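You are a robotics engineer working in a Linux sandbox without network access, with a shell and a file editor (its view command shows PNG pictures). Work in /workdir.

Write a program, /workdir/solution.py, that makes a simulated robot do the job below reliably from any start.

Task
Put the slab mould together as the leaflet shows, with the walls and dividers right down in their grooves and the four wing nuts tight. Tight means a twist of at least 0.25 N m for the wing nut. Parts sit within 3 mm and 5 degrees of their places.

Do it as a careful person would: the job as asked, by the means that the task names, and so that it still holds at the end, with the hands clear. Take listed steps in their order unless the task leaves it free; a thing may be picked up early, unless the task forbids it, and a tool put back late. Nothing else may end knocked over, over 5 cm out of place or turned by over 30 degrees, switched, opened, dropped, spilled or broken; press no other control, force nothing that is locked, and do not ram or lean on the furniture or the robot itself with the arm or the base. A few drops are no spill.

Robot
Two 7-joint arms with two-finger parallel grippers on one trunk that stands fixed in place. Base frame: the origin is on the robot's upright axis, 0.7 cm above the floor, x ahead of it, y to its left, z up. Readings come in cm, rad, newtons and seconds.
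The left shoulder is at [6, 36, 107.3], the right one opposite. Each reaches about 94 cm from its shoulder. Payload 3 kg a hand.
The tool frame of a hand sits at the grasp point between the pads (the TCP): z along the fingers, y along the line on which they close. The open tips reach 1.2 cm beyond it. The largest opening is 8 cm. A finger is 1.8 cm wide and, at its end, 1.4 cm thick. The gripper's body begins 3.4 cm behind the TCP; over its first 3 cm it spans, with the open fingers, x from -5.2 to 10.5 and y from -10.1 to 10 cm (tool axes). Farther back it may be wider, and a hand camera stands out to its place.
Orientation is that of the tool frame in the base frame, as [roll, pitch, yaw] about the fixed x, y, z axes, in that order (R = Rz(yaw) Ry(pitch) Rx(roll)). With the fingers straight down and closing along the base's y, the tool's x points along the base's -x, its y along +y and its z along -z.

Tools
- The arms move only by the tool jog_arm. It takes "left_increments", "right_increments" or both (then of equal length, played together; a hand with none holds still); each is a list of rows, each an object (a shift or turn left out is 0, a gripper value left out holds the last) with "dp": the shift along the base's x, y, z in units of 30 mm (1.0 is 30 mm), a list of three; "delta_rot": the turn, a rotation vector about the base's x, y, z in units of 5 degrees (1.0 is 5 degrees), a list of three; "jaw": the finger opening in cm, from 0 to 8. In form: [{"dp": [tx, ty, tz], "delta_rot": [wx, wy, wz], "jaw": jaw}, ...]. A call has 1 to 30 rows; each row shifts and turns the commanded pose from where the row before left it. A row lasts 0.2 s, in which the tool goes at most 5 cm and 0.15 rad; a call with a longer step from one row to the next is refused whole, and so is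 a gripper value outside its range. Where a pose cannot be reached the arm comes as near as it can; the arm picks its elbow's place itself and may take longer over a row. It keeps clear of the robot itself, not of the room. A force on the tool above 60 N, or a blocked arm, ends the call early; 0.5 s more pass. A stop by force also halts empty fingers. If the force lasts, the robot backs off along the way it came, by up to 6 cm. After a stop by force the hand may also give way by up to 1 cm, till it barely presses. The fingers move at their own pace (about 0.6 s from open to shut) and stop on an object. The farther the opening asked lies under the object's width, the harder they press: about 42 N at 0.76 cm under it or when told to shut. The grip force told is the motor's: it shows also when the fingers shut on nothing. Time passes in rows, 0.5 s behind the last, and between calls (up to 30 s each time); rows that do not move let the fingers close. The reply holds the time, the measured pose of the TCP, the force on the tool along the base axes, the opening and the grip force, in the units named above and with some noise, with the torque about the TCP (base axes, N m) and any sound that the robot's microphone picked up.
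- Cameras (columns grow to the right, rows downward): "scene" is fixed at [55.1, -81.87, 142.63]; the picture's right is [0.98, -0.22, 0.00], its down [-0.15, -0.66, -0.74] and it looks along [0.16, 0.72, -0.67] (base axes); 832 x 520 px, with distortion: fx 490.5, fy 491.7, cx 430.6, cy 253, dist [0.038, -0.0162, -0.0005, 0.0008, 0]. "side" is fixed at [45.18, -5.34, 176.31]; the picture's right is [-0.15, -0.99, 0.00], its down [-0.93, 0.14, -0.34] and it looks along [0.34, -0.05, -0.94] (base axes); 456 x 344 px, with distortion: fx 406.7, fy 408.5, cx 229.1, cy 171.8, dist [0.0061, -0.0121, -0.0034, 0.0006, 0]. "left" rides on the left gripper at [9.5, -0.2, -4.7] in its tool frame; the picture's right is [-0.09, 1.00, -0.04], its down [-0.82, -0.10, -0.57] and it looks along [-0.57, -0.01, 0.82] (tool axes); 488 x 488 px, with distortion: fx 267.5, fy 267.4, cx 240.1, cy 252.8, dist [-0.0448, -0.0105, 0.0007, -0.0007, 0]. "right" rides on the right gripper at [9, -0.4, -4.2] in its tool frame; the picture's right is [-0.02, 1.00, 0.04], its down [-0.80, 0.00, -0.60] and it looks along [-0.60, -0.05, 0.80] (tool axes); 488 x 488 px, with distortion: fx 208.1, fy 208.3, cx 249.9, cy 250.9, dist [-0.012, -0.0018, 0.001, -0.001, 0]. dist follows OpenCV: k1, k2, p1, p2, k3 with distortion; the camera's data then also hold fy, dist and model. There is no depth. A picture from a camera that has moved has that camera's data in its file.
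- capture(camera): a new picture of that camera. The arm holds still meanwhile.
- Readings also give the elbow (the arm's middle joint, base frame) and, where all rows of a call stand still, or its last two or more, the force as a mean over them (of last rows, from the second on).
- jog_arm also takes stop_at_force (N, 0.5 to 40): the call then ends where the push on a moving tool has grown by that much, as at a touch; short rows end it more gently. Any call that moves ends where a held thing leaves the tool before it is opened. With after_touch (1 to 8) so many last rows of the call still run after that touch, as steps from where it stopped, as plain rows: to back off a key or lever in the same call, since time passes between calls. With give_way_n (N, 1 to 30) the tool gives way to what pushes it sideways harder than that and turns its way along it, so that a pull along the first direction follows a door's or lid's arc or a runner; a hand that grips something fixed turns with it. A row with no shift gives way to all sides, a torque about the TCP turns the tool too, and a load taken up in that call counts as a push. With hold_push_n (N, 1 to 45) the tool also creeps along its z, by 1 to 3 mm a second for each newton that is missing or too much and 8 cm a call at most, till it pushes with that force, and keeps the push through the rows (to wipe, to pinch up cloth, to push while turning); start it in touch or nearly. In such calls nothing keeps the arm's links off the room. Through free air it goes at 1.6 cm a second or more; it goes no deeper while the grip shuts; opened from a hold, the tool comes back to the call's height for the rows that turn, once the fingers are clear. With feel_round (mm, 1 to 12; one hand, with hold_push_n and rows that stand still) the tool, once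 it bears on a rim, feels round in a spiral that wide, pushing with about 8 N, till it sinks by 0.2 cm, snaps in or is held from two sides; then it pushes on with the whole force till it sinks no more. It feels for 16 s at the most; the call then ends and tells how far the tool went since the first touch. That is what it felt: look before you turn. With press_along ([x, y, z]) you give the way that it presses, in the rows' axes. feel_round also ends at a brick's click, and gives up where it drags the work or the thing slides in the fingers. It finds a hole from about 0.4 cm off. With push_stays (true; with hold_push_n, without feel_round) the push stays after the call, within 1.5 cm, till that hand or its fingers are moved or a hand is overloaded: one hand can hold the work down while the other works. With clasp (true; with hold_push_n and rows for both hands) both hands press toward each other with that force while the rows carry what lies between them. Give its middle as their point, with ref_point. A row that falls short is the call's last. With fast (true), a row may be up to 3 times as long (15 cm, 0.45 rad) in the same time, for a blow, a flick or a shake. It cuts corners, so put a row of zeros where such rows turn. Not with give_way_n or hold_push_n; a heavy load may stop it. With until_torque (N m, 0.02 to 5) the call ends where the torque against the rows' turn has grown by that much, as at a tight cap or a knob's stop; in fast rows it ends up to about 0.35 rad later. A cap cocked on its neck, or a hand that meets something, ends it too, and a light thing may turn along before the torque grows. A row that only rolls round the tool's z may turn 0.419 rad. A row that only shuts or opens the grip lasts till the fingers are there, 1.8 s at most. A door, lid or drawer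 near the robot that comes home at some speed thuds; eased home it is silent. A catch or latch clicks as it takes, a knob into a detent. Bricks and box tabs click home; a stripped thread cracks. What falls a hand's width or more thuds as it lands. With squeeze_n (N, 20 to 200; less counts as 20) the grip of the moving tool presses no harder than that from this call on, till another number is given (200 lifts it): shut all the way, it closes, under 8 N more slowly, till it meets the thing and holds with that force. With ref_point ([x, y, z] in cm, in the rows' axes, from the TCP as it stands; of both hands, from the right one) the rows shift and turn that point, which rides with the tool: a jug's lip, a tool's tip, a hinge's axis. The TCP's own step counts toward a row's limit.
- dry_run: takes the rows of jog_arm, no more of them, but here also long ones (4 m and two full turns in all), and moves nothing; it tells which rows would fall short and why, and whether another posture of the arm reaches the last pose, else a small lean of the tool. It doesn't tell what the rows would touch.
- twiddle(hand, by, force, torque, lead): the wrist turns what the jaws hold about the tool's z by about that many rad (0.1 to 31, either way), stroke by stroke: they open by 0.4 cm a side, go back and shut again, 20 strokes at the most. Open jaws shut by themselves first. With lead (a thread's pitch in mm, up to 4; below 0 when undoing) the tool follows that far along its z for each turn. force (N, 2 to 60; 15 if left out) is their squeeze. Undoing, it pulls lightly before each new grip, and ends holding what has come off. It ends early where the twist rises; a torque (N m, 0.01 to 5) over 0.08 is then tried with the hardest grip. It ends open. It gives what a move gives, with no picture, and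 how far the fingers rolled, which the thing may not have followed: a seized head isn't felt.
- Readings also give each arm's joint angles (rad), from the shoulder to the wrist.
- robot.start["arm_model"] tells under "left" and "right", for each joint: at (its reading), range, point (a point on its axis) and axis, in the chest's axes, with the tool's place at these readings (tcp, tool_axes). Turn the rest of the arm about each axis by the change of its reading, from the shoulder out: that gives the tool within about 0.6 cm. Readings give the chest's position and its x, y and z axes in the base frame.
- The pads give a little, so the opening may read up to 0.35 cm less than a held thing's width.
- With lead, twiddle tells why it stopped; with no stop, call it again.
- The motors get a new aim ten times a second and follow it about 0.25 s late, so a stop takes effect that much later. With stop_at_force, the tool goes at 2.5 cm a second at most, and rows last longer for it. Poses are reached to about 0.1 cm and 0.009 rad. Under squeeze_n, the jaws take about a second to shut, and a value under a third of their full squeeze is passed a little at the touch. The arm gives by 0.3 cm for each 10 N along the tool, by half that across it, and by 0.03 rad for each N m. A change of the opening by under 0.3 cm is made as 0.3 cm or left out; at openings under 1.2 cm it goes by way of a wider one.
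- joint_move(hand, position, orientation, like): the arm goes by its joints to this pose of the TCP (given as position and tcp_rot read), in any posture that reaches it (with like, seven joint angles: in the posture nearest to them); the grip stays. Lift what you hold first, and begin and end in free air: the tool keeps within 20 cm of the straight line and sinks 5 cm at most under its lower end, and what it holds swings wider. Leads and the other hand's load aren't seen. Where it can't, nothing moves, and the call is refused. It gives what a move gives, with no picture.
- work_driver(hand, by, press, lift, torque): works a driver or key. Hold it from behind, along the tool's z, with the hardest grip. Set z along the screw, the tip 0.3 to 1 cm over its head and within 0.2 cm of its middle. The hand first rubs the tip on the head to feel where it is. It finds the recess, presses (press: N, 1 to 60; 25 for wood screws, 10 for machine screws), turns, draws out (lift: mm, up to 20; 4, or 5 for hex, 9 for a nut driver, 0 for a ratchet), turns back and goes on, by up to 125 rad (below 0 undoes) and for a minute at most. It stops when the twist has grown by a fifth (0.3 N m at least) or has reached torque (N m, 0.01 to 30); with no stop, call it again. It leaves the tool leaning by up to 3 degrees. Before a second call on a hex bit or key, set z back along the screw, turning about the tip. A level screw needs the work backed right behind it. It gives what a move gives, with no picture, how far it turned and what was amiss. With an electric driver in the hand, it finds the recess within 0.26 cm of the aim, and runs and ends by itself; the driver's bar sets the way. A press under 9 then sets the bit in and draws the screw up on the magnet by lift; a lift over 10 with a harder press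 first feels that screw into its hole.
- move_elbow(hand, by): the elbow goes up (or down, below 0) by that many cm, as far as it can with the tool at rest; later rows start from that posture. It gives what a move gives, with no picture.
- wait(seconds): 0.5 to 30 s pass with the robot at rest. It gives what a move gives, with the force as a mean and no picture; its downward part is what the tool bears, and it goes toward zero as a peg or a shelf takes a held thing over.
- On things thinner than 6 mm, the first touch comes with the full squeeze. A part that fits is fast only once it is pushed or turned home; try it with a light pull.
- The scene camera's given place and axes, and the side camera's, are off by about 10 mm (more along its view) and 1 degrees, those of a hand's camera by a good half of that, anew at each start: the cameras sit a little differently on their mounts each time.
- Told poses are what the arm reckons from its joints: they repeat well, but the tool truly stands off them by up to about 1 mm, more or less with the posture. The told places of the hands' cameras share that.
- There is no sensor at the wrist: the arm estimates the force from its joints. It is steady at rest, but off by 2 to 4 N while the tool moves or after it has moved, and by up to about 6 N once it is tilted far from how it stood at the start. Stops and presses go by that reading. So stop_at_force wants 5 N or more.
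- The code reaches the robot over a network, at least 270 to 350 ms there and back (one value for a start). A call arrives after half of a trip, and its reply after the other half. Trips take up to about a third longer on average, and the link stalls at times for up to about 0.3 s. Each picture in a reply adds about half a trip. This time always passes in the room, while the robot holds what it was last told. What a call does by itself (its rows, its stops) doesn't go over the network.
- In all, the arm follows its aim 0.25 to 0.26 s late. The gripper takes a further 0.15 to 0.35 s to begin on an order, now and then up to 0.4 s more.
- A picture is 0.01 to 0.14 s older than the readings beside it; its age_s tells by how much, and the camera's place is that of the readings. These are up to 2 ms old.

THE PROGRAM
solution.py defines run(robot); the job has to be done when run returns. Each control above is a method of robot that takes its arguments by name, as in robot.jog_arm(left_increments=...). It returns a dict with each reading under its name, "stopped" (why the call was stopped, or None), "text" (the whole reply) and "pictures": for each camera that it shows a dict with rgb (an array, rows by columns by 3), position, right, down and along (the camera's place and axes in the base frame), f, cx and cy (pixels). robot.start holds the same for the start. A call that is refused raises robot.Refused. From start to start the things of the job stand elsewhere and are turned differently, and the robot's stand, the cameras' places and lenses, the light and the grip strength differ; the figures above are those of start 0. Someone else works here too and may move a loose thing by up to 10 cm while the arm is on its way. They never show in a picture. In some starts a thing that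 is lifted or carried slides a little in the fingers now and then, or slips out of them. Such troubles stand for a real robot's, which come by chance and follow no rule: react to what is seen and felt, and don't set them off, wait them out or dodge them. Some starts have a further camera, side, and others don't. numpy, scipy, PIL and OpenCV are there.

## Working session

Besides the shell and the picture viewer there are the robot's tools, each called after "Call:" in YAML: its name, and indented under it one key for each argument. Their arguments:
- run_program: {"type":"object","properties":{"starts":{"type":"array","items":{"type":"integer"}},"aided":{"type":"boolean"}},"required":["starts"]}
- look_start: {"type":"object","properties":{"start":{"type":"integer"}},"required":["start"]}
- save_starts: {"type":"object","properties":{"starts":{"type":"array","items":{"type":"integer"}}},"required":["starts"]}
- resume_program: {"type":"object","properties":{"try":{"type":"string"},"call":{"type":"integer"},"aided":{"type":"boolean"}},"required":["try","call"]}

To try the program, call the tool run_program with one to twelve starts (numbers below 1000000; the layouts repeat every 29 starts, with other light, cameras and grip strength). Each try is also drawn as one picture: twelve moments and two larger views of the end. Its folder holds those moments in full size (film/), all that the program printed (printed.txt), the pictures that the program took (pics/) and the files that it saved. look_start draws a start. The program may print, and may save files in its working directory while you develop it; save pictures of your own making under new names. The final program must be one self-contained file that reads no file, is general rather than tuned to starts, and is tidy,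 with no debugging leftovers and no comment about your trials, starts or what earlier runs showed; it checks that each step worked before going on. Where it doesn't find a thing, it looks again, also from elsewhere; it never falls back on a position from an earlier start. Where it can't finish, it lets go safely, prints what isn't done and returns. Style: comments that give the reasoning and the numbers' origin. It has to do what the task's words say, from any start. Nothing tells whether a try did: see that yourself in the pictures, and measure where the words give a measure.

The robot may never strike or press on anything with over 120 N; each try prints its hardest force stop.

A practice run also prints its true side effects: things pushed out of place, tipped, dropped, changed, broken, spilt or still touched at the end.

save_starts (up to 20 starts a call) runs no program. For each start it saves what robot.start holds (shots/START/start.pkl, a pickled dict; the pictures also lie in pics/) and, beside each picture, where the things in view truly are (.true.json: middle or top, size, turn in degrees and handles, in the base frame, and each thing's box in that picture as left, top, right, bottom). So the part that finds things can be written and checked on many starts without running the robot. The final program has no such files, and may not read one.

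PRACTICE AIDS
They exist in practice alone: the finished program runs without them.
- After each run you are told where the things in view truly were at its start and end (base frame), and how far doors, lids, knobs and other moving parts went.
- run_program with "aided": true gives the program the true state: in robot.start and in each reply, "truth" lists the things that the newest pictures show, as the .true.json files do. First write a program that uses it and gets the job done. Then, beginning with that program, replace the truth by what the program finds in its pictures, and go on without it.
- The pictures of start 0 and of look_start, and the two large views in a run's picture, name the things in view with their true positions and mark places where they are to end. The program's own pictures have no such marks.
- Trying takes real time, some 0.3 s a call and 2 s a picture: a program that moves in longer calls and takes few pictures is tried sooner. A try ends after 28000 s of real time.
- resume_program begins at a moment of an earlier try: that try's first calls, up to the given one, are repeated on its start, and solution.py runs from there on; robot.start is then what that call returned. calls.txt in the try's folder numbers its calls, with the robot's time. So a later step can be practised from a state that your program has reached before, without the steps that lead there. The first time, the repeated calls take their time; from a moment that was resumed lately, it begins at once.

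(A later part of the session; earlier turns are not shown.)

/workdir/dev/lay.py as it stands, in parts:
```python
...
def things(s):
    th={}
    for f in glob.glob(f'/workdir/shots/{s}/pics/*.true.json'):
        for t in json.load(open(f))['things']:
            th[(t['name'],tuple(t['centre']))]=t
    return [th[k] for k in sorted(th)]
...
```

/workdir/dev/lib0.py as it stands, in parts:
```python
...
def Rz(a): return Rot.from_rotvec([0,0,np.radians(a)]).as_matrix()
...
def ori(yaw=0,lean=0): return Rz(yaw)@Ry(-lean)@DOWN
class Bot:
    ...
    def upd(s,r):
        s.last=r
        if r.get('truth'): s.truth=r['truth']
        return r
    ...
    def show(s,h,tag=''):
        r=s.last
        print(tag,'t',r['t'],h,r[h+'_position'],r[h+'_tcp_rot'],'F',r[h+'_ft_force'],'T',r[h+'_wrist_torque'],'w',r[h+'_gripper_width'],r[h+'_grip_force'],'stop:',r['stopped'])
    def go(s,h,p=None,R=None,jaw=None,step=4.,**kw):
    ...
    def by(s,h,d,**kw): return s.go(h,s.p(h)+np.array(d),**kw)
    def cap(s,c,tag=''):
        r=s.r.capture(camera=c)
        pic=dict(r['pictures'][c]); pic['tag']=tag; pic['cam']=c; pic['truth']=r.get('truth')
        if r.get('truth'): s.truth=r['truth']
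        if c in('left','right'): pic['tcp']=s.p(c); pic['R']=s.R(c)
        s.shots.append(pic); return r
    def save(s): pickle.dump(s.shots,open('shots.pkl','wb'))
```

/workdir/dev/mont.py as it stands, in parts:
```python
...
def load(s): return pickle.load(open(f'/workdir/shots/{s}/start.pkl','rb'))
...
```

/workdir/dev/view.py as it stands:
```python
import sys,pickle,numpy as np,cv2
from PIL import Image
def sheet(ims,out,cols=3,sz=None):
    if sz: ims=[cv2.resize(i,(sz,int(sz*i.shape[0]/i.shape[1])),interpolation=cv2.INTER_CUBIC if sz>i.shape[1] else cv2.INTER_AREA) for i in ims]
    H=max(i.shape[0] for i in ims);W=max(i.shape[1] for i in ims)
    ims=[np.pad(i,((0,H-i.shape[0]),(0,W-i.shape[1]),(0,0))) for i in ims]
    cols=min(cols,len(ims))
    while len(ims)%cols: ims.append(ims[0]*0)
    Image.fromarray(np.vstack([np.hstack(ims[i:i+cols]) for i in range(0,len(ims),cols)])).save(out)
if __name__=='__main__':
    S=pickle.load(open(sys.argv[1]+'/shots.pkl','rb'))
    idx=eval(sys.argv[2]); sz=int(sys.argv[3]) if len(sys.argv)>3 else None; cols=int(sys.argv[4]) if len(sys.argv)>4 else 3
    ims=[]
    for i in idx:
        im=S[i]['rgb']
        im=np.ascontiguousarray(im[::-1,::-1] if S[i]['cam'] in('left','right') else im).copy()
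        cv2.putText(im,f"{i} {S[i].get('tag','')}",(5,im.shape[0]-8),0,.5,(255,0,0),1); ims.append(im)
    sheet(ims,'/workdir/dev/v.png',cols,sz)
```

View /workdir/dev/v.png

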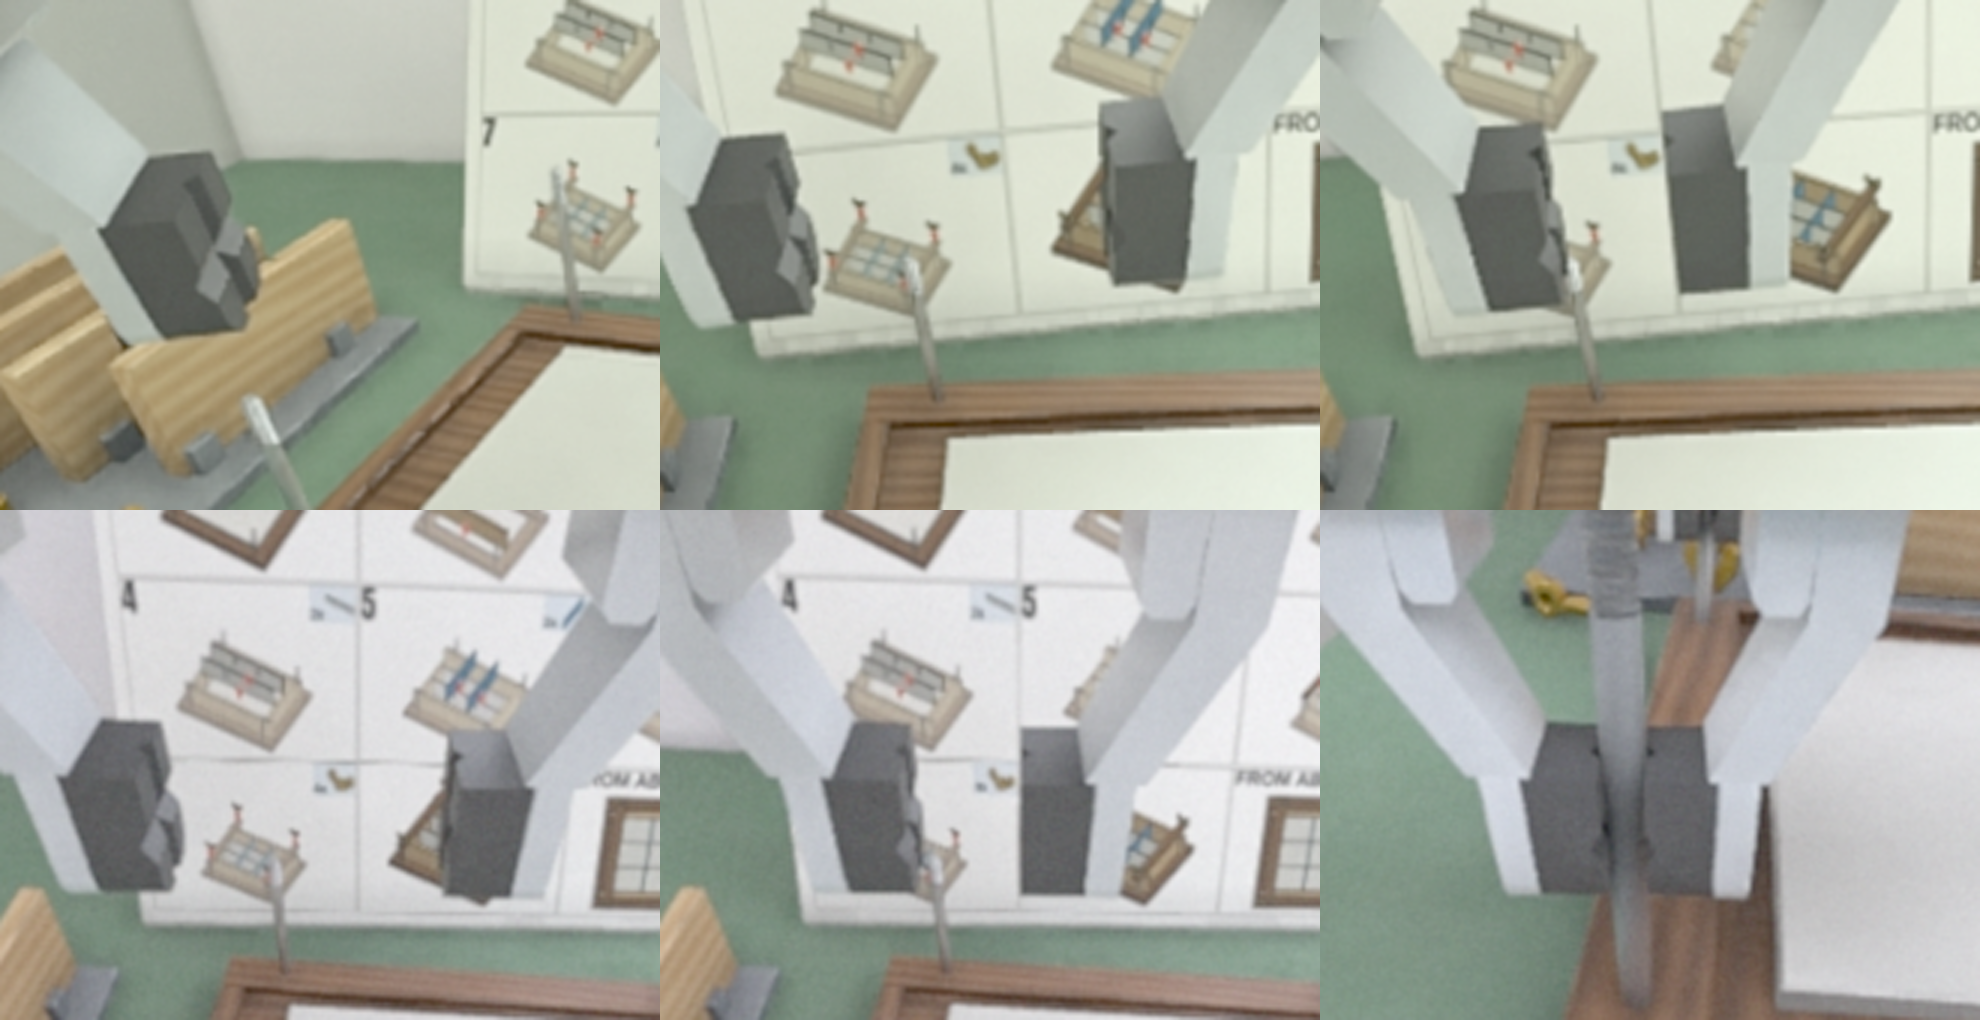

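```bash
cd /workdir && cat > dev/vis0.py <<'E'
import pickle,sys,numpy as np,cv2
from scipy.spatial.transform import Rotation as Rot
from scipy.optimize import least_squares
from scipy import ndimage
sys.path.insert(0,'/workdir/dev')
from view import sheet
from lib0 import Rz,Ry,Rx
def expm(w): return cv2.Rodrigues(np.asarray(w,float))[0]
class V:
    def __init__(s,pic,mount):
        s.pic=pic; s.rgb=pic['rgb']; s.mount=mount
        U,_,Vt=np.linalg.svd(np.column_stack([pic['right'],pic['down'],pic['along']])); s.R0=U@Vt
        s.p0=np.array(pic['position'],float); s.f=np.array([pic['f'],pic.get('fy',pic['f'])]); s.c=np.array([pic['cx'],pic['cy']]); s.d=np.array(pic['dist'],float)
        s.own=np.zeros(6)
    def pose(s):
        m=s.mount[:6]+s.own
        return s.R0@expm(m[:3]), s.p0+s.R0@m[3:6]
    def proj(s,P):
        R,p=s.pose(); Q=(P-p)@R; z=np.maximum(Q[...,2],.1); x=np.clip(Q[...,0]/z,-1.6,1.6);y=np.clip(Q[...,1]/z,-1.6,1.6)
        k1,k2,p1,p2,k3=s.d; f=s.f; c=s.c
        if len(s.mount)>6: f=f*(1+s.mount[6]); c=c+s.mount[7:9]; k1=k1+s.mount[9]
        r=x*x+y*y; g=1+r*(k1+r*(k2+r*k3))
        return np.stack([x*g+2*p1*x*y+p2*(r+2*x*x),y*g+p1*(r+2*y*y)+2*p2*x*y],-1)*f+c
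    def ortho(s,o,u,v,ru,rv,res):
        a=np.arange(ru[0],ru[1],res);b=np.arange(rv[1],rv[0],-res)
        P=o+a[None,:,None]*u+b[:,None,None]*v
        q=s.proj(P).astype(np.float32)
        return cv2.remap(s.rgb,q[...,0],q[...,1],cv2.INTER_CUBIC)
def ticks(im,ru,rv,res,step=.5):
    im=im.copy()
    for a in np.arange(np.ceil(ru[0]/step)*step,ru[1],step):
        x=int(round((a-ru[0])/res)); cv2.line(im,(x,0),(x,8),(255,0,0))
        if abs(a/step/2-round(a/step/2))<.01: cv2.putText(im,'%g'%round(a,2),(x-8,20),0,.4,(255,0,0))
        for b in np.arange(np.ceil(rv[0]/step)*step,rv[1],step):
            y=int(round((rv[1]-b)/res)); cv2.circle(im,(x,y),1,(255,0,255),-1)
    for b in np.arange(np.ceil(rv[0]/step)*step,rv[1],step):
        y=int(round((rv[1]-b)/res)); cv2.line(im,(0,y),(8,y),(255,0,0))
        if abs(b/step/2-round(b/step/2))<.01: cv2.putText(im,'%g'%round(b,2),(10,y+4),0,.4,(255,0,0))
    return im
def find(v,img,P,T,Out,rng):
    u=v.proj(P); t=v.proj(P+.01*T)-u; n=np.c_[-t[:,1],t[:,0]]; n/=np.linalg.norm(n,axis=1)[:,None]+1e-12
    n*=np.sign(((v.proj(P+.01*Out)-u)*n).sum(1))[:,None]
    k=np.arange(-rng,rng+.01,.25)
    q=(u[:,None]+k[None,:,None]*n[:,None])
    pr=ndimage.map_coordinates(img,[q[...,1],q[...,0]],order=1,mode='nearest')
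    g=-ndimage.gaussian_filter1d(pr,3,axis=1,order=1,mode='nearest')*4
    i=np.clip(g.argmax(1),1,len(k)-2); a=np.arange(len(P))
    d=k[i]+.25*.5*(g[a,i-1]-g[a,i+1])/(g[a,i-1]-2*g[a,i]+g[a,i+1]-1e-9)
    ok=(g[a,i]>12)&(abs(d)<rng-1)&(u>rng).all(1)&(u<487-rng).all(1)
    return u+d[:,None]*n,n,ok
def finger_free(v,P,jaw=8):
    R,p=v.pose(); Rt=v.pic['R']; t=v.pic['tcp']
    o=(p-t)@Rt; D=(P-t)@Rt-o
    ok=np.ones(len(P),bool)
    for lo,hi in (([-1.6,jaw/2-.7,-5],[1.6,jaw/2+3,1.9]),([-1.6,-jaw/2-3,-5],[1.6,-jaw/2+.7,1.9]),([-4,-11,-12],[4,11,-3])):
        a=(np.array(lo)-o)/D;b=(np.array(hi)-o)/D
        t0=np.minimum(a,b).max(1);t1=np.maximum(a,b).min(1)
        ok&=~((t0<t1)&(t1>0)&(t0<1))
    return ok
E
cat > dev/cal0.py <<'E'
from vis0 import *
S=pickle.load(open('/workdir/runs/004_start0/shots.pkl','rb'))
intr=int(sys.argv[1])
M={}
for h,idx in(('left',range(0,14)),('right',range(17,31))):
    m=np.zeros(10); vs=[V(S[i],m) for i in idx]
    b=np.array([79.1,-11.7,75,-95,10.5,7.5,0])
    s=np.linspace(-.92,.92,30); o=np.ones(30)
    L=np.r_[np.c_[o,s],np.c_[-o,s],np.c_[s,o],np.c_[s,-o]]
    O=np.repeat([[1,0,0],[-1,0,0],[0,1,0],[0,-1,0]],30,0); T=O[:,[1,0,2]]
    def pts(b): return np.c_[L*b[4:6],np.zeros(120)]@Rz(b[3]).T+b[:3]
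    for rng in (20,10,4,3,3):
        ob=[]
        for v in vs:
            P=pts(b);R=Rz(b[3])
            u,n,ok=find(v,v.rgb.astype(float).mean(2),P,T@R.T,O@R.T,rng)
            ok&=finger_free(v,P)
            if rng<5: ok&=(((v.pose()[1]-P)*(O@R.T)).sum(1)<0)
            ob.append((u[ok],n[ok],ok))
        def res(x,split=False):
            m[:6]=x[:6]
            if intr: m[6:]=x[13:]
            P=pts(x[6:])
            r=[((v.proj(P[ok])-u)*n).sum(1)+x[12] for v,(u,n,ok) in zip(vs,ob)]
            return r if split else np.concatenate(r)
        x=np.r_[m[:6],b,m[6:] if intr else []]
        sol=least_squares(res,x,loss='cauchy',f_scale=rng/8,x_scale='jac'); x=sol.x; b=x[6:13]; r=res(x,True)
    print(h,'rot deg',np.degrees(m[:3]).round(3),'t',m[3:6].round(3),'intr',m[6:].round(4),'base',b.round(3))
    print([ (len(a),round(float(np.median(abs(a)))*1.48,2)) for a in r])
    M[h]=(m.copy(),b.copy())
pickle.dump(M,open('/workdir/dev/mount0.pkl','wb'))
E
cd dev; python3 cal0.py 0; python3 cal0.py 1
```

```text
left rot deg [-0.381 -0.399  0.095] t [-0.58  -0.317 -0.7  ] intr [0. 0. 0. 0.] base [ 79.093 -11.705  75.55  -94.44   10.292   7.372   0.634]
[(90, 0.16), (60, 0.1), (60, 0.12), (90, 0.12), (60, 0.17), (80, 0.15), (32, 0.13), (38, 0.22), (68, 0.29), (65, 0.11), (90, 0.13), (20, 0.73), (59, 0.15), (90, 0.24)]
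right rot deg [ 0.003 -0.124  0.028] t [-0.179  0.176  0.2  ] intr [0. 0. 0. 0.] base [ 79.103 -11.771  75.522 -94.537  10.334   7.405   0.313]
[(90, 0.12), (90, 0.16), (88, 0.14), (90, 0.11), (77, 0.17), (77, 0.19), (49, 0.17), (76, 0.14), (64, 0.4), (66, 0.23), (90, 0.15), (46, 0.13), (90, 0.14), (35, 0.1)]
left rot deg [-0.41  -0.508  0.122] t [-0.594 -0.307 -0.63 ] intr [-0.0017 -0.6917 -0.0129 -0.0023] base [ 79.081 -11.709  75.562 -94.45   10.271   7.361   0.888]
[(90, 0.16), (60, 0.13), (60, 0.13), (90, 0.12), (60, 0.19), (82, 0.16), (32, 0.06), (38, 0.2), (68, 0.19), (65, 0.14), (90, 0.17), (20, 0.51), (58, 0.14), (90, 0.19)]
right rot deg [ 0.098 -0.199  0.07 ] t [-0.2    0.214  0.137] intr [ 0.0011 -0.4492 -0.2544  0.001 ] base [ 79.104 -11.775  75.563 -94.557  10.358   7.429   0.126]
[(90, 0.11), (90, 0.13), (88, 0.13), (90, 0.11), (77, 0.18), (77, 0.1), (49, 0.18), (75, 0.16), (64, 0.36), (66, 0.17), (90, 0.15), (45, 0.11), (89, 0.16), (34, 0.13)]
```

```bash
cd /workdir/dev && sed -i 's/v.rgb.astype(float).mean(2)/((v.rgb\/255.)**GAM).mean(2)*255/; s/^intr=.*/intr=int(sys.argv[1]);GAM=float(sys.argv[2])/' cal0.py && python3 cal0.py 0 1.6; python3 cal0.py 0 2.2
cat > meas1.py <<'E'
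from vis0 import *
M=pickle.load(open('mount0.pkl','rb'))
S=pickle.load(open('/workdir/runs/004_start0/shots.pkl','rb'))
S3=pickle.load(open('/workdir/runs/003_start0/shots.pkl','rb'))
def mk(p): return V(p,M[p['cam']][0])
b=M['left'][1];R=Rz(b[3]);c=b[:3]
if __name__=='__main__':
    ims=[]
    for p in (S3[9],S[6],S[7],S[8]):
        ru,rv=(-15.5,-7.5),(-12.5,-5)
        ims.append(ticks(mk(p).ortho(c,R[:,0],R[:,1],ru,rv,.0125),ru,rv,.0125))
    for p in (S3[8],S3[2]):
        ru,rv=(-15.5,-7.5),(-3,8)
        ims.append(ticks(mk(p).ortho(c-R[:,1]*(10.1 if p is S3[8] else 11.4),R[:,0],R[:,2],ru,rv,.0175),ru,rv,.0175))
    sheet(ims,'v.png',3)
E
python3 meas1.py
```

```text
left rot deg [-0.361 -0.401  0.092] t [-0.581 -0.305 -0.702] intr [0. 0. 0. 0.] base [ 79.093 -11.71   75.553 -94.437  10.303   7.379   0.422]
[(90, 0.17), (60, 0.08), (60, 0.12), (90, 0.13), (60, 0.14), (80, 0.13), (32, 0.13), (37, 0.18), (68, 0.25), (65, 0.12), (90, 0.13), (20, 0.75), (58, 0.15), (90, 0.19)]
right rot deg [-0.006 -0.115  0.031] t [-0.182  0.165  0.209] intr [0. 0. 0. 0.] base [ 79.101 -11.772  75.51  -94.534  10.332   7.398   0.177]
[(90, 0.11), (90, 0.15), (88, 0.12), (90, 0.1), (77, 0.16), (77, 0.17), (50, 0.15), (76, 0.13), (64, 0.37), (66, 0.21), (90, 0.16), (46, 0.14), (90, 0.15), (35, 0.07)]
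left rot deg [-0.349 -0.401  0.089] t [-0.582 -0.299 -0.701] intr [0. 0. 0. 0.] base [ 79.093 -11.713  75.554 -94.436  10.308   7.383   0.272]
[(90, 0.17), (60, 0.09), (60, 0.12), (90, 0.12), (60, 0.15), (80, 0.13), (32, 0.12), (37, 0.17), (68, 0.23), (65, 0.12), (90, 0.11), (20, 0.81), (58, 0.16), (90, 0.16)]
right rot deg [-0.011 -0.108  0.032] t [-0.183  0.157  0.214] intr [0. 0. 0. 0.] base [ 7.9100e+01 -1.1773e+01  7.5503e+01 -9.4531e+01  1.0330e+01  7.3930e+00
  6.2000e-02]
[(90, 0.1), (90, 0.15), (88, 0.13), (90, 0.09), (77, 0.16), (77, 0.17), (50, 0.14), (76, 0.12), (64, 0.36), (67, 0.2), (90, 0.14), (46, 0.17), (90, 0.15), (35, 0.1)]
```

View /workdir/dev/v.png

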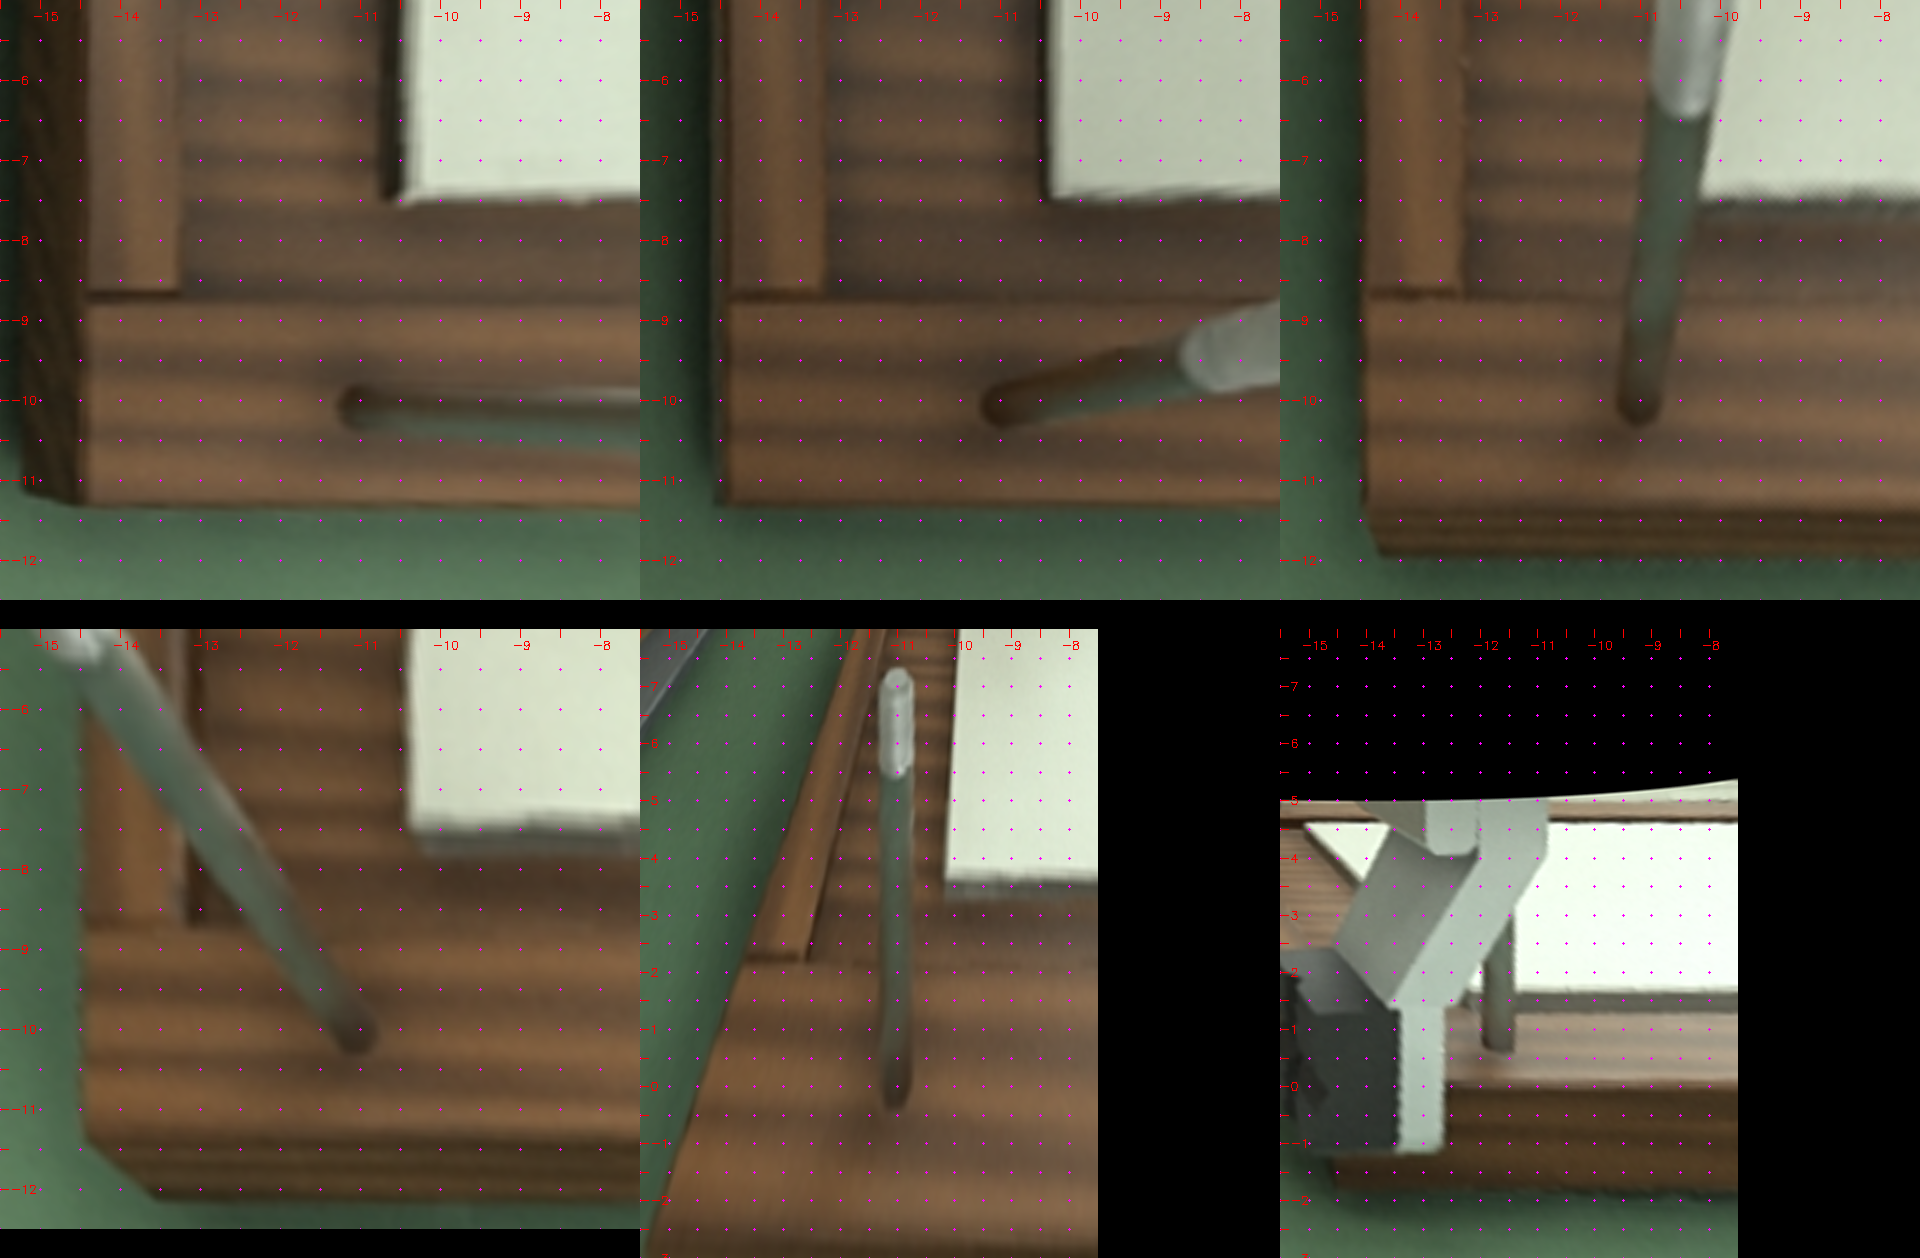

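```bash
cd /workdir/dev && python3 - <<'E'
from lay import *
from scipy.optimize import linprog
D={}
for s in range(29):
    for t in things(s):
        for k in range(3): D.setdefault((t['name'],k),{})[s]=t['size'][k]
keys=list(D)
# log-linear feasibility
A=[];b=[]
for i,k in enumerate(keys):
    for s,v in D[k].items():
        r=np.zeros(len(keys)+29); r[i]=1;r[len(keys)+s]=1
        A+=[r,-r];b+=[np.log(v+.052),-np.log(v-.052)]
e=np.zeros((1,len(keys)+29));e[0,keys.index(('slab mould base',0))]=1
for i,k in list(enumerate(keys))+[(len(keys),'s0')]:
    c=np.zeros(len(keys)+29);c[i]=1
    o=[linprog(sg*c,A,b,e,[np.log(29.5)],bounds=(None,None)) for sg in(1,-1)]
    print(k,[round(float(np.exp(x.x[i])),4) if x.x is not None else None for x in o])
E
cat > meas2.py <<'E'
from meas1 import *
Z=np.array([0,0,1.])
ims=[]
def add(p,o,u,v,ru,rv,W=620):
    res=(ru[1]-ru[0])/W
    ims.append(ticks(mk(p).ortho(np.array(o,float),u,v,ru,rv,res),ru,rv,res))
R=Rz(-2)
add(S3[4],[84,12.2,79.6],R[:,0],R[:,1],(-8.5,-1.5),(-2.5,2.5))
add(S3[7],[77.3,27.8,79.6],R[:,0],R[:,1],(-14,-9),(-2,2))
add(S3[6],[77.1,22.9,79.6],R[:,0],R[:,1],(9,14),(-2,2))
R=Rz(-7)
add(S3[14],[68.9,-32.8,74.1],R[:,0],Z,(-11.5,-1.5),(-1,6))
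R=Rz(-6)
add(S3[14],[68.3,-38.2,74.1],R[:,0],Z,(-8,4),(-1,6))
R=Rz(0)
add(S3[14],[67.9,-49,75.4],R[:,0],R[:,1],(7,12),(-2,2))
R=Rz(157)
add(S3[9],[62.9,9.4,74.1],R[:,0],R[:,1],(-2.5,2.5),(-2,2))
R=Rz(134)
add(S3[9],[70.6,11,74.9],R[:,0],R[:,1],(-2.5,2.5),(-2,2))
add(S3[6],[70.6,11,74.1],R[:,0],Z,(-2.5,2.5),(-1,3))
sheet(ims,'v.png',3)
E
python3 meas2.py
```

```text
('clamp bar', 0) [23.3019, 23.3427]
('clamp bar', 1) [2.1811, 2.203]
('clamp bar', 2) [1.2895, 1.2983]
('divider board', 0) [25.8427, 25.9409]
('divider board', 1) [31.8409, 31.9147]
('divider board', 2) [2.1811, 2.216]
('long mould wall', 0) [26.7906, 26.844]
('long mould wall', 1) [1.1917, 1.2004]
('long mould wall', 2) [5.5645, 5.5892]
('long white divider', 0) [22.1084, 22.1416]
('long white divider', 1) [0.3745, 0.4378]
('long white divider', 2) [4.8742, 4.8904]
('short blue divider', 0) [15.096, 15.1223]
('short blue divider', 1) [0.3745, 0.4378]
('short blue divider', 2) [4.8742, 4.8904]
('short mould wall', 0) [16.1268, 16.1732]
('short mould wall', 1) [1.1917, 1.2004]
('short mould wall', 2) [5.5645, 5.5892]
('slab mould base', 0) [29.5, 29.5]
('slab mould base', 1) [23.0988, 23.1338]
('slab mould base', 2) [9.4522, 9.4788]
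('wing nut', 0) [3.5792, 3.5972]
('wing nut', 1) [1.4857, 1.5004]
('wing nut', 2) [2.0796, 2.1007]
('wall board', 0) [20.8989, 20.9407]
('wall board', 1) [31.8598, 31.9061]
('wall board', 2) [2.1759, 2.203]
s0 [0.9833, 0.9848]
```

View /workdir/dev/v.png

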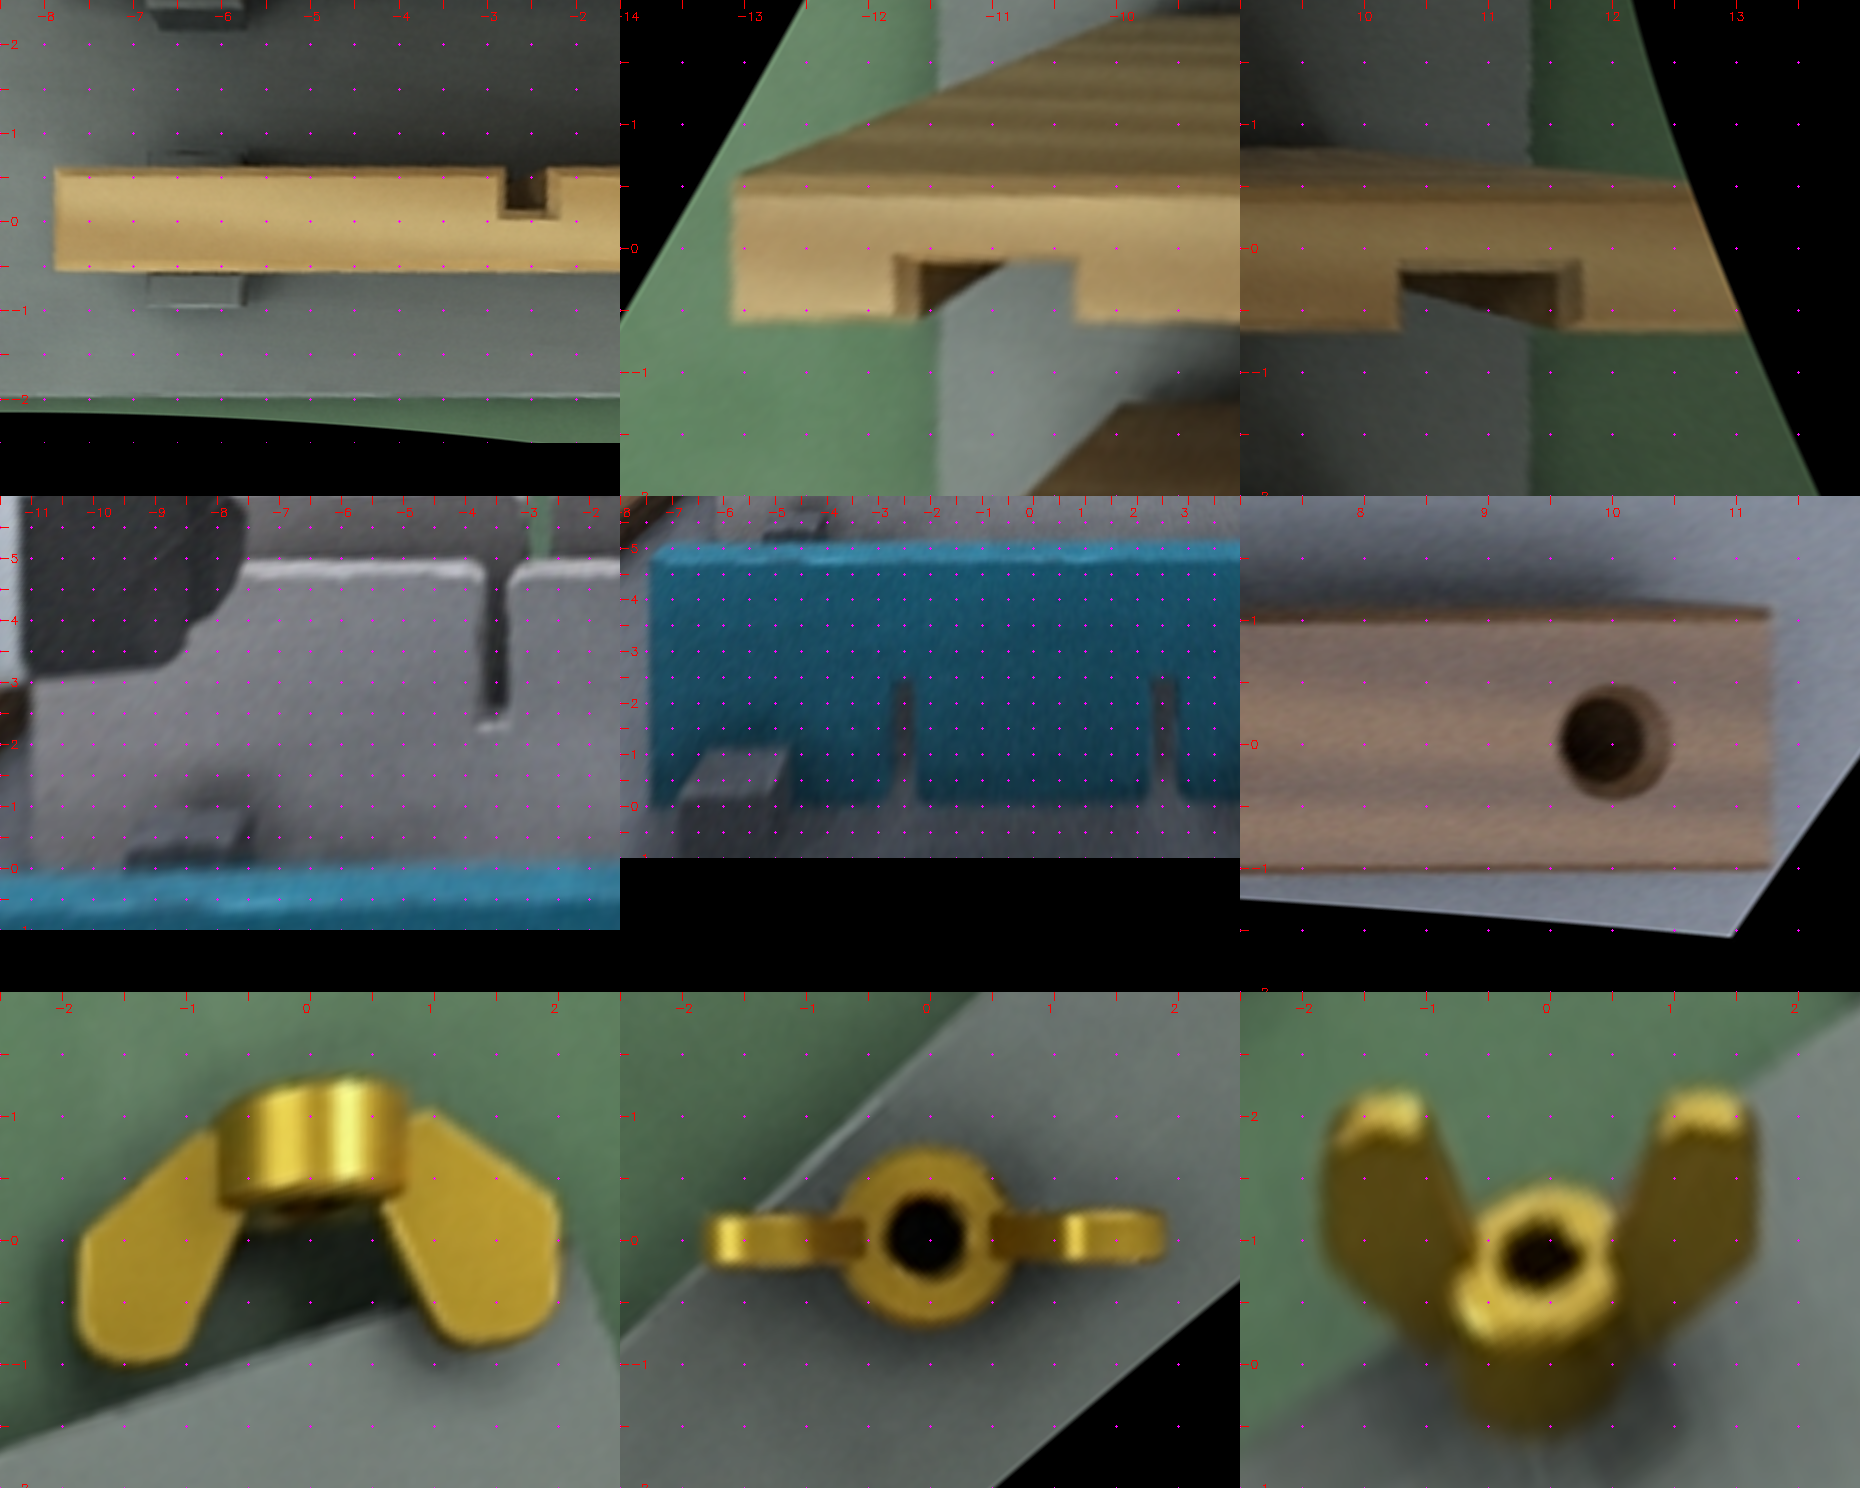

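```bash
cd /workdir && cat > dev/e3.py <<'E'
def err(b,h,p,R): return (b.p(h)-p).round(3), np.round(Rot.from_matrix(b.R(h)@R.T).as_rotvec()*1000)
def extra(b):
    print('   |',[l for l in b.last['text'].split('\n') if not l.startswith(('left_','right_','chest','t:'))])
def run(robot):
    b=Bot(robot); h='left'
    R=ori(69-180*0); p=np.array([66.3,19,82.])
    R=ori(-111)
    b.go(h,p+[0,0,8],R,jaw=2.6)
    for i in range(4):
        b.go(h,p,R); print('servo',err(b,h,p,R))
    for i in range(3):
        b.upd(robot.jog_arm(left_increments=[{}])); print('zero',err(b,h,p,R))
    for i in range(6):
        b.upd(robot.jog_arm(left_increments=[{'dp':[.01/3*2,0,0],'delta_rot':[0,0,np.degrees(.002)/5]}])); print('tiny',err(b,h,p,R))
    p[2]=75.45
    b.go(h,p,R,stop_at_force=8); b.show(h); b.go(h,p,R); b.cap(h)
    b.go(h,jaw=0); b.show(h); extra(b)
    b.by(h,[0,0,11]); b.cap(h); b.show(h)
    st=np.array([79.093,-11.713,75.554+7.1])+Rz(-94.44)@[-11.03,-10.05,0]
    R=ori(0)
    p=st+[0,0,1.35+.5]
    b.go(h,p+[0,0,2],R)
    for i in range(3):
        b.go(h,p,R); print('servo',err(b,h,p,R))
    b.cap(h)
    b.by(h,[0,0,-1.2],step=.06,stop_at_force=5); b.show(h); extra(b); b.cap(h)
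    for k in range(3):
        b.upd(robot.jog_arm(left_increments=[{'delta_rot':[0,0,-2]}]*6,hold_push_n=6)); b.show(h); extra(b)
    b.cap(h)
    print([t for t in b.truth if t['name']=='wing nut'])
    b.by(h,[0,0,.3],step=.06,stop_at_force=8); b.show(h); extra(b)
    b.by(h,[0,0,.3],step=.06,stop_at_force=5); b.show(h); extra(b);b.cap(h)
    print([t for t in b.truth if t['name']=='wing nut'])
    b.save()
E
cat dev/lib0.py dev/e3.py > solution.py
```

```text
(no output)
```

Call:
run_program:
  starts: [0]
  aided: true

```text
start 0: the program ran to its end; ended at 48 s after 34 calls; force stops 0; side effects: slab nut2 is still touched; picture: runs/005_start0/film.png
truly, at the start (base frame, cm): slab mould base middle [79.1, -11.7, 78.0], turned -95.0 degrees; long mould wall middle [77.3, 27.8, 76.9], turned 178.0 degrees; short mould wall middle [82.8, 17.2, 76.9], turned 178.0 degrees; long white divider middle [69.1, -29.8, 76.5], turned 174.0 degrees; short blue divider middle [68.3, -38.0, 76.5], turned 174.0 degrees; clamp bar middle [54.7, -27.5, 74.7], turned -95.0 degrees; long mould wall middle [77.1, 22.9, 76.9], turned 178.0 degrees; short mould wall middle [84.0, 12.2, 76.9], turned -2.0 degrees; long white divider middle [68.9, -32.6, 76.5], turned 173.0 degrees; short blue divider middle [67.9, -42.1, 76.5], turned 174.0 degrees; clamp bar middle [67.9, -49.0, 74.7], turned -180.0 degrees; wing nut middle [72.0, 19.4, 75.1], turned -122.0 degrees; wing nut middle [70.6, 11.0, 75.1], turned 134.0 degrees; wing nut middle [66.3, 19.0, 75.1], turned -111.0 degrees; wing nut middle [62.9, 9.4, 74.1], turned 157.0 degrees; divider board middle [68.2, -39.5, 74.4], turned -96.0 degrees
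truly, at the end (base frame, cm): slab mould base middle [79.1, -11.8, 78.0], turned -94.0 degrees; long mould wall middle [77.3, 27.8, 76.9], turned 178.0 degrees; short mould wall middle [82.8, 17.2, 76.9], turned 177.0 degrees; long white divider middle [69.1, -29.8, 76.5], turned 174.0 degrees; short blue divider middle [68.3, -38.0, 76.5], turned 174.0 degrees; clamp bar middle [54.7, -27.5, 74.7], turned -95.0 degrees; long mould wall middle [77.1, 22.9, 76.9], turned 178.0 degrees; short mould wall middle [84.0, 12.2, 76.9], turned -2.0 degrees; long white divider middle [68.9, -32.6, 76.5], turned 173.0 degrees; short blue divider middle [67.9, -42.1, 76.5], turned 174.0 degrees; clamp bar middle [67.9, -49.0, 74.7], turned -180.0 degrees; wing nut middle [72.0, 19.4, 75.1], turned -122.0 degrees; wing nut middle [70.6, 11.0, 75.1], turned 134.0 degrees; wing nut middle [69.9, 0.0, 83.3], turned -179.0 degrees; wing nut middle [62.9, 9.4, 74.1], turned 157.0 degrees; wall board middle [77.0, 19.9, 74.4], turned -92.0 degrees
538, -1.92]", "stopped in row 10 (left hand): the force on the tool changed by as much as was asked; the commanded pose now lies on the row's line, as far along as the tool got"]
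 t 39.2 left [69.88, 0.07, 84.14] [3.14, 0.004, 2.099] F [-1.3, 1.4, 4.2] T [-0.02, 0.41, -0.07] w 1.3 42.2 stop: None
   | ["left joints allow a turn about the tool's z of: [3.491, -2.967]"]
 t 41.3 left [69.92, 0.06, 84.12] [3.14, 0.003, 1.05] F [-2.8, 1.8, 6.6] T [-0.17, 0.2, -0.11] w 1.3 42.1 stop: None
   | ["left joints allow a turn about the tool's z of: [2.443, -4.014]"]
 t 43.4 left [69.93, 0.02, 84.1] [-3.142, 0.002, 0.005] F [-1.9, 2.1, 6.9] T [-0.19, 0.4, -0.05] w 1.3 41.6 stop: None
   | ["left joints allow a turn about the tool's z of: [1.396, -5.061]"]
[{'name': 'wing nut', 'centre': [72.0, 19.4, 75.1], 'size': [3.5, 1.5, 2.1], 'yaw': -122.0, 'tilt': 0, 'foot_top_z': [74.1, 76.2]}, {'name': 'wing nut', 'centre': [70.6, 11.0, 75.1], 'size': [3.5, 1.5, 2.1], 'yaw': 134.0, 'tilt': 0, 'foot_top_z': [74.1, 76.2]}, {'name': 'wing nut', 'centre': [69.9, 0.0, 83.3], 'size': [3.5, 1.5, 2.1], 'yaw': -179.0, 'tilt': 0, 'foot_top_z': [82.3, 84.3]}, {'name': 'wing nut', 'centre': [62.9, 9.4, 74.1], 'size': [3.5, 1.5, 2.1], 'yaw': 157.0, 'tilt': 90, 'foot_top_z': [72.8, 75.3]}]
 t 45.8 left [69.93, 0.02, 84.1] [-3.142, 0.002, 0.005] F [0.5, 1.0, 2.1] T [-0.21, 0.36, -0.05] w 1.3 42.0 stop: None
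   | ["left joints allow a turn about the tool's z of: [1.396, -5.061]"]
 t 47.8 left [69.93, 0.05, 84.1] [-3.142, 0.002, 0.005] F [0.0, 1.7, 1.1] T [-0.2, 0.37, -0.04] w 1.3 41.7 stop: stopped in row 5 (left hand): the force on the tool changed by as much as was asked; the commanded pose now lies on the row's line, as far along as the tool got
   | ["left joints allow a turn about the tool's z of: [1.396, -5.061]", "stopped in row 5 (left hand): the force on the tool changed by as much as was asked; the commanded pose now lies on the row's line, as far along as the tool got"]
[{'name': 'wing nut', 'centre': [72.0, 19.4, 75.1], 'size': [3.5, 1.5, 2.1], 'yaw': -122.0, 'tilt': 0, 'foot_top_z': [74.1, 76.2]}, {'name': 'wing nut', 'centre': [70.6, 11.0, 75.1], 'size': [3.5, 1.5, 2.1], 'yaw': 134.0, 'tilt': 0, 'foot_top_z': [74.1, 76.2]}, {'name': 'wing nut', 'centre': [69.9, 0.0, 83.3], 'size': [3.5, 1.5, 2.1], 'yaw': -179.0, 'tilt': 0, 'foot_top_z': [82.3, 84.3]}, {'name': 'wing nut', 'centre': [62.9, 9.4, 74.1], 'size': [3.5, 1.5, 2.1], 'yaw': 157.0, 'tilt': 90, 'foot_top_z': [72.8, 75.3]}]
```

```bash
cd /workdir && head -24 runs/005_start0/printed.txt | cut -c1-220; python3 dev/view.py runs/005_start0 "[0,2,3]" 600
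```

```text
servo (array([ 0.06, -0.01,  0.02]), array([ 2., -0.,  2.]))
servo (array([-0.04,  0.  ,  0.08]), array([-7.,  1.,  2.]))
servo (array([ 0.04,  0.05, -0.11]), array([ 2., -0.,  2.]))
servo (array([-0.08,  0.05,  0.06]), array([ 2., -0.,  2.]))
zero (array([-0.08,  0.05,  0.04]), array([ 2., -0.,  2.]))
zero (array([-0.08,  0.05,  0.04]), array([ 2., -0.,  2.]))
zero (array([-0.08,  0.05,  0.04]), array([ 2., -0.,  2.]))
tiny (array([-0.08,  0.05,  0.04]), array([ 2., -0.,  2.]))
tiny (array([0.03, 0.01, 0.01]), array([ 2., -0.,  2.]))
tiny (array([0.04, 0.02, 0.02]), array([ 2., -0.,  2.]))
tiny (array([0.04, 0.01, 0.02]), array([ 2., -0.,  2.]))
tiny (array([0.03, 0.01, 0.02]), array([ 2., -0.,  2.]))
tiny (array([0.03, 0.02, 0.02]), array([ 2., -0., 11.]))
 t 21.5 left [66.43, 18.91, 76.03] [3.133, -0.003, 1.204] F [-0.1, 0.1, 2.7] T [-0.04, 0.17, 0.03] w 2.57 0.0 stop: stopped in row 2 (left hand): the force on the tool changed by as much as was asked; the commanded pose 
 t 24.4 left [66.41, 18.97, 75.94] [3.124, 0.002, 1.197] F [-0.6, 0.1, 9.8] T [-0.24, -0.71, -0.13] w 1.3 42.4 stop: None
   | ["left joints allow a turn about the tool's z of: [2.443, -4.363]"]
 t 25.8 left [66.17, 19.1, 86.45] [-3.133, 0.007, 1.199] F [1.3, 0.3, -0.4] T [-0.2, 0.38, -0.16] w 1.3 41.6 stop: None
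servo (array([0.093, 0.018, 0.046]), array([ 2., -5.,  0.]))
servo (array([-0.017,  0.088, -0.054]), array([-5.,  7., -0.]))
servo (array([-0.067, -0.062,  0.086]), array([ 2., -5., -2.]))
 t 36.7 left [69.85, 0.04, 84.16] [3.138, 0.004, 3.141] F [-1.2, 2.2, 0.5] T [-0.12, 0.16, 0.18] w 1.3 42.3 stop: stopped in row 10 (left hand): the force on the tool changed by as much as was asked; the commanded pose n
   | ["left joints allow a turn about the tool's z of: [4.538, -1.92]", "stopped in row 10 (left hand): the force on the tool changed by as much as was asked; the commanded pose now lies on the row's line, as far along a
 t 39.2 left [69.88, 0.07, 84.14] [3.14, 0.004, 2.099] F [-1.3, 1.4, 4.2] T [-0.02, 0.41, -0.07] w 1.3 42.2 stop: None
   | ["left joints allow a turn about the tool's z of: [3.491, -2.967]"]
```

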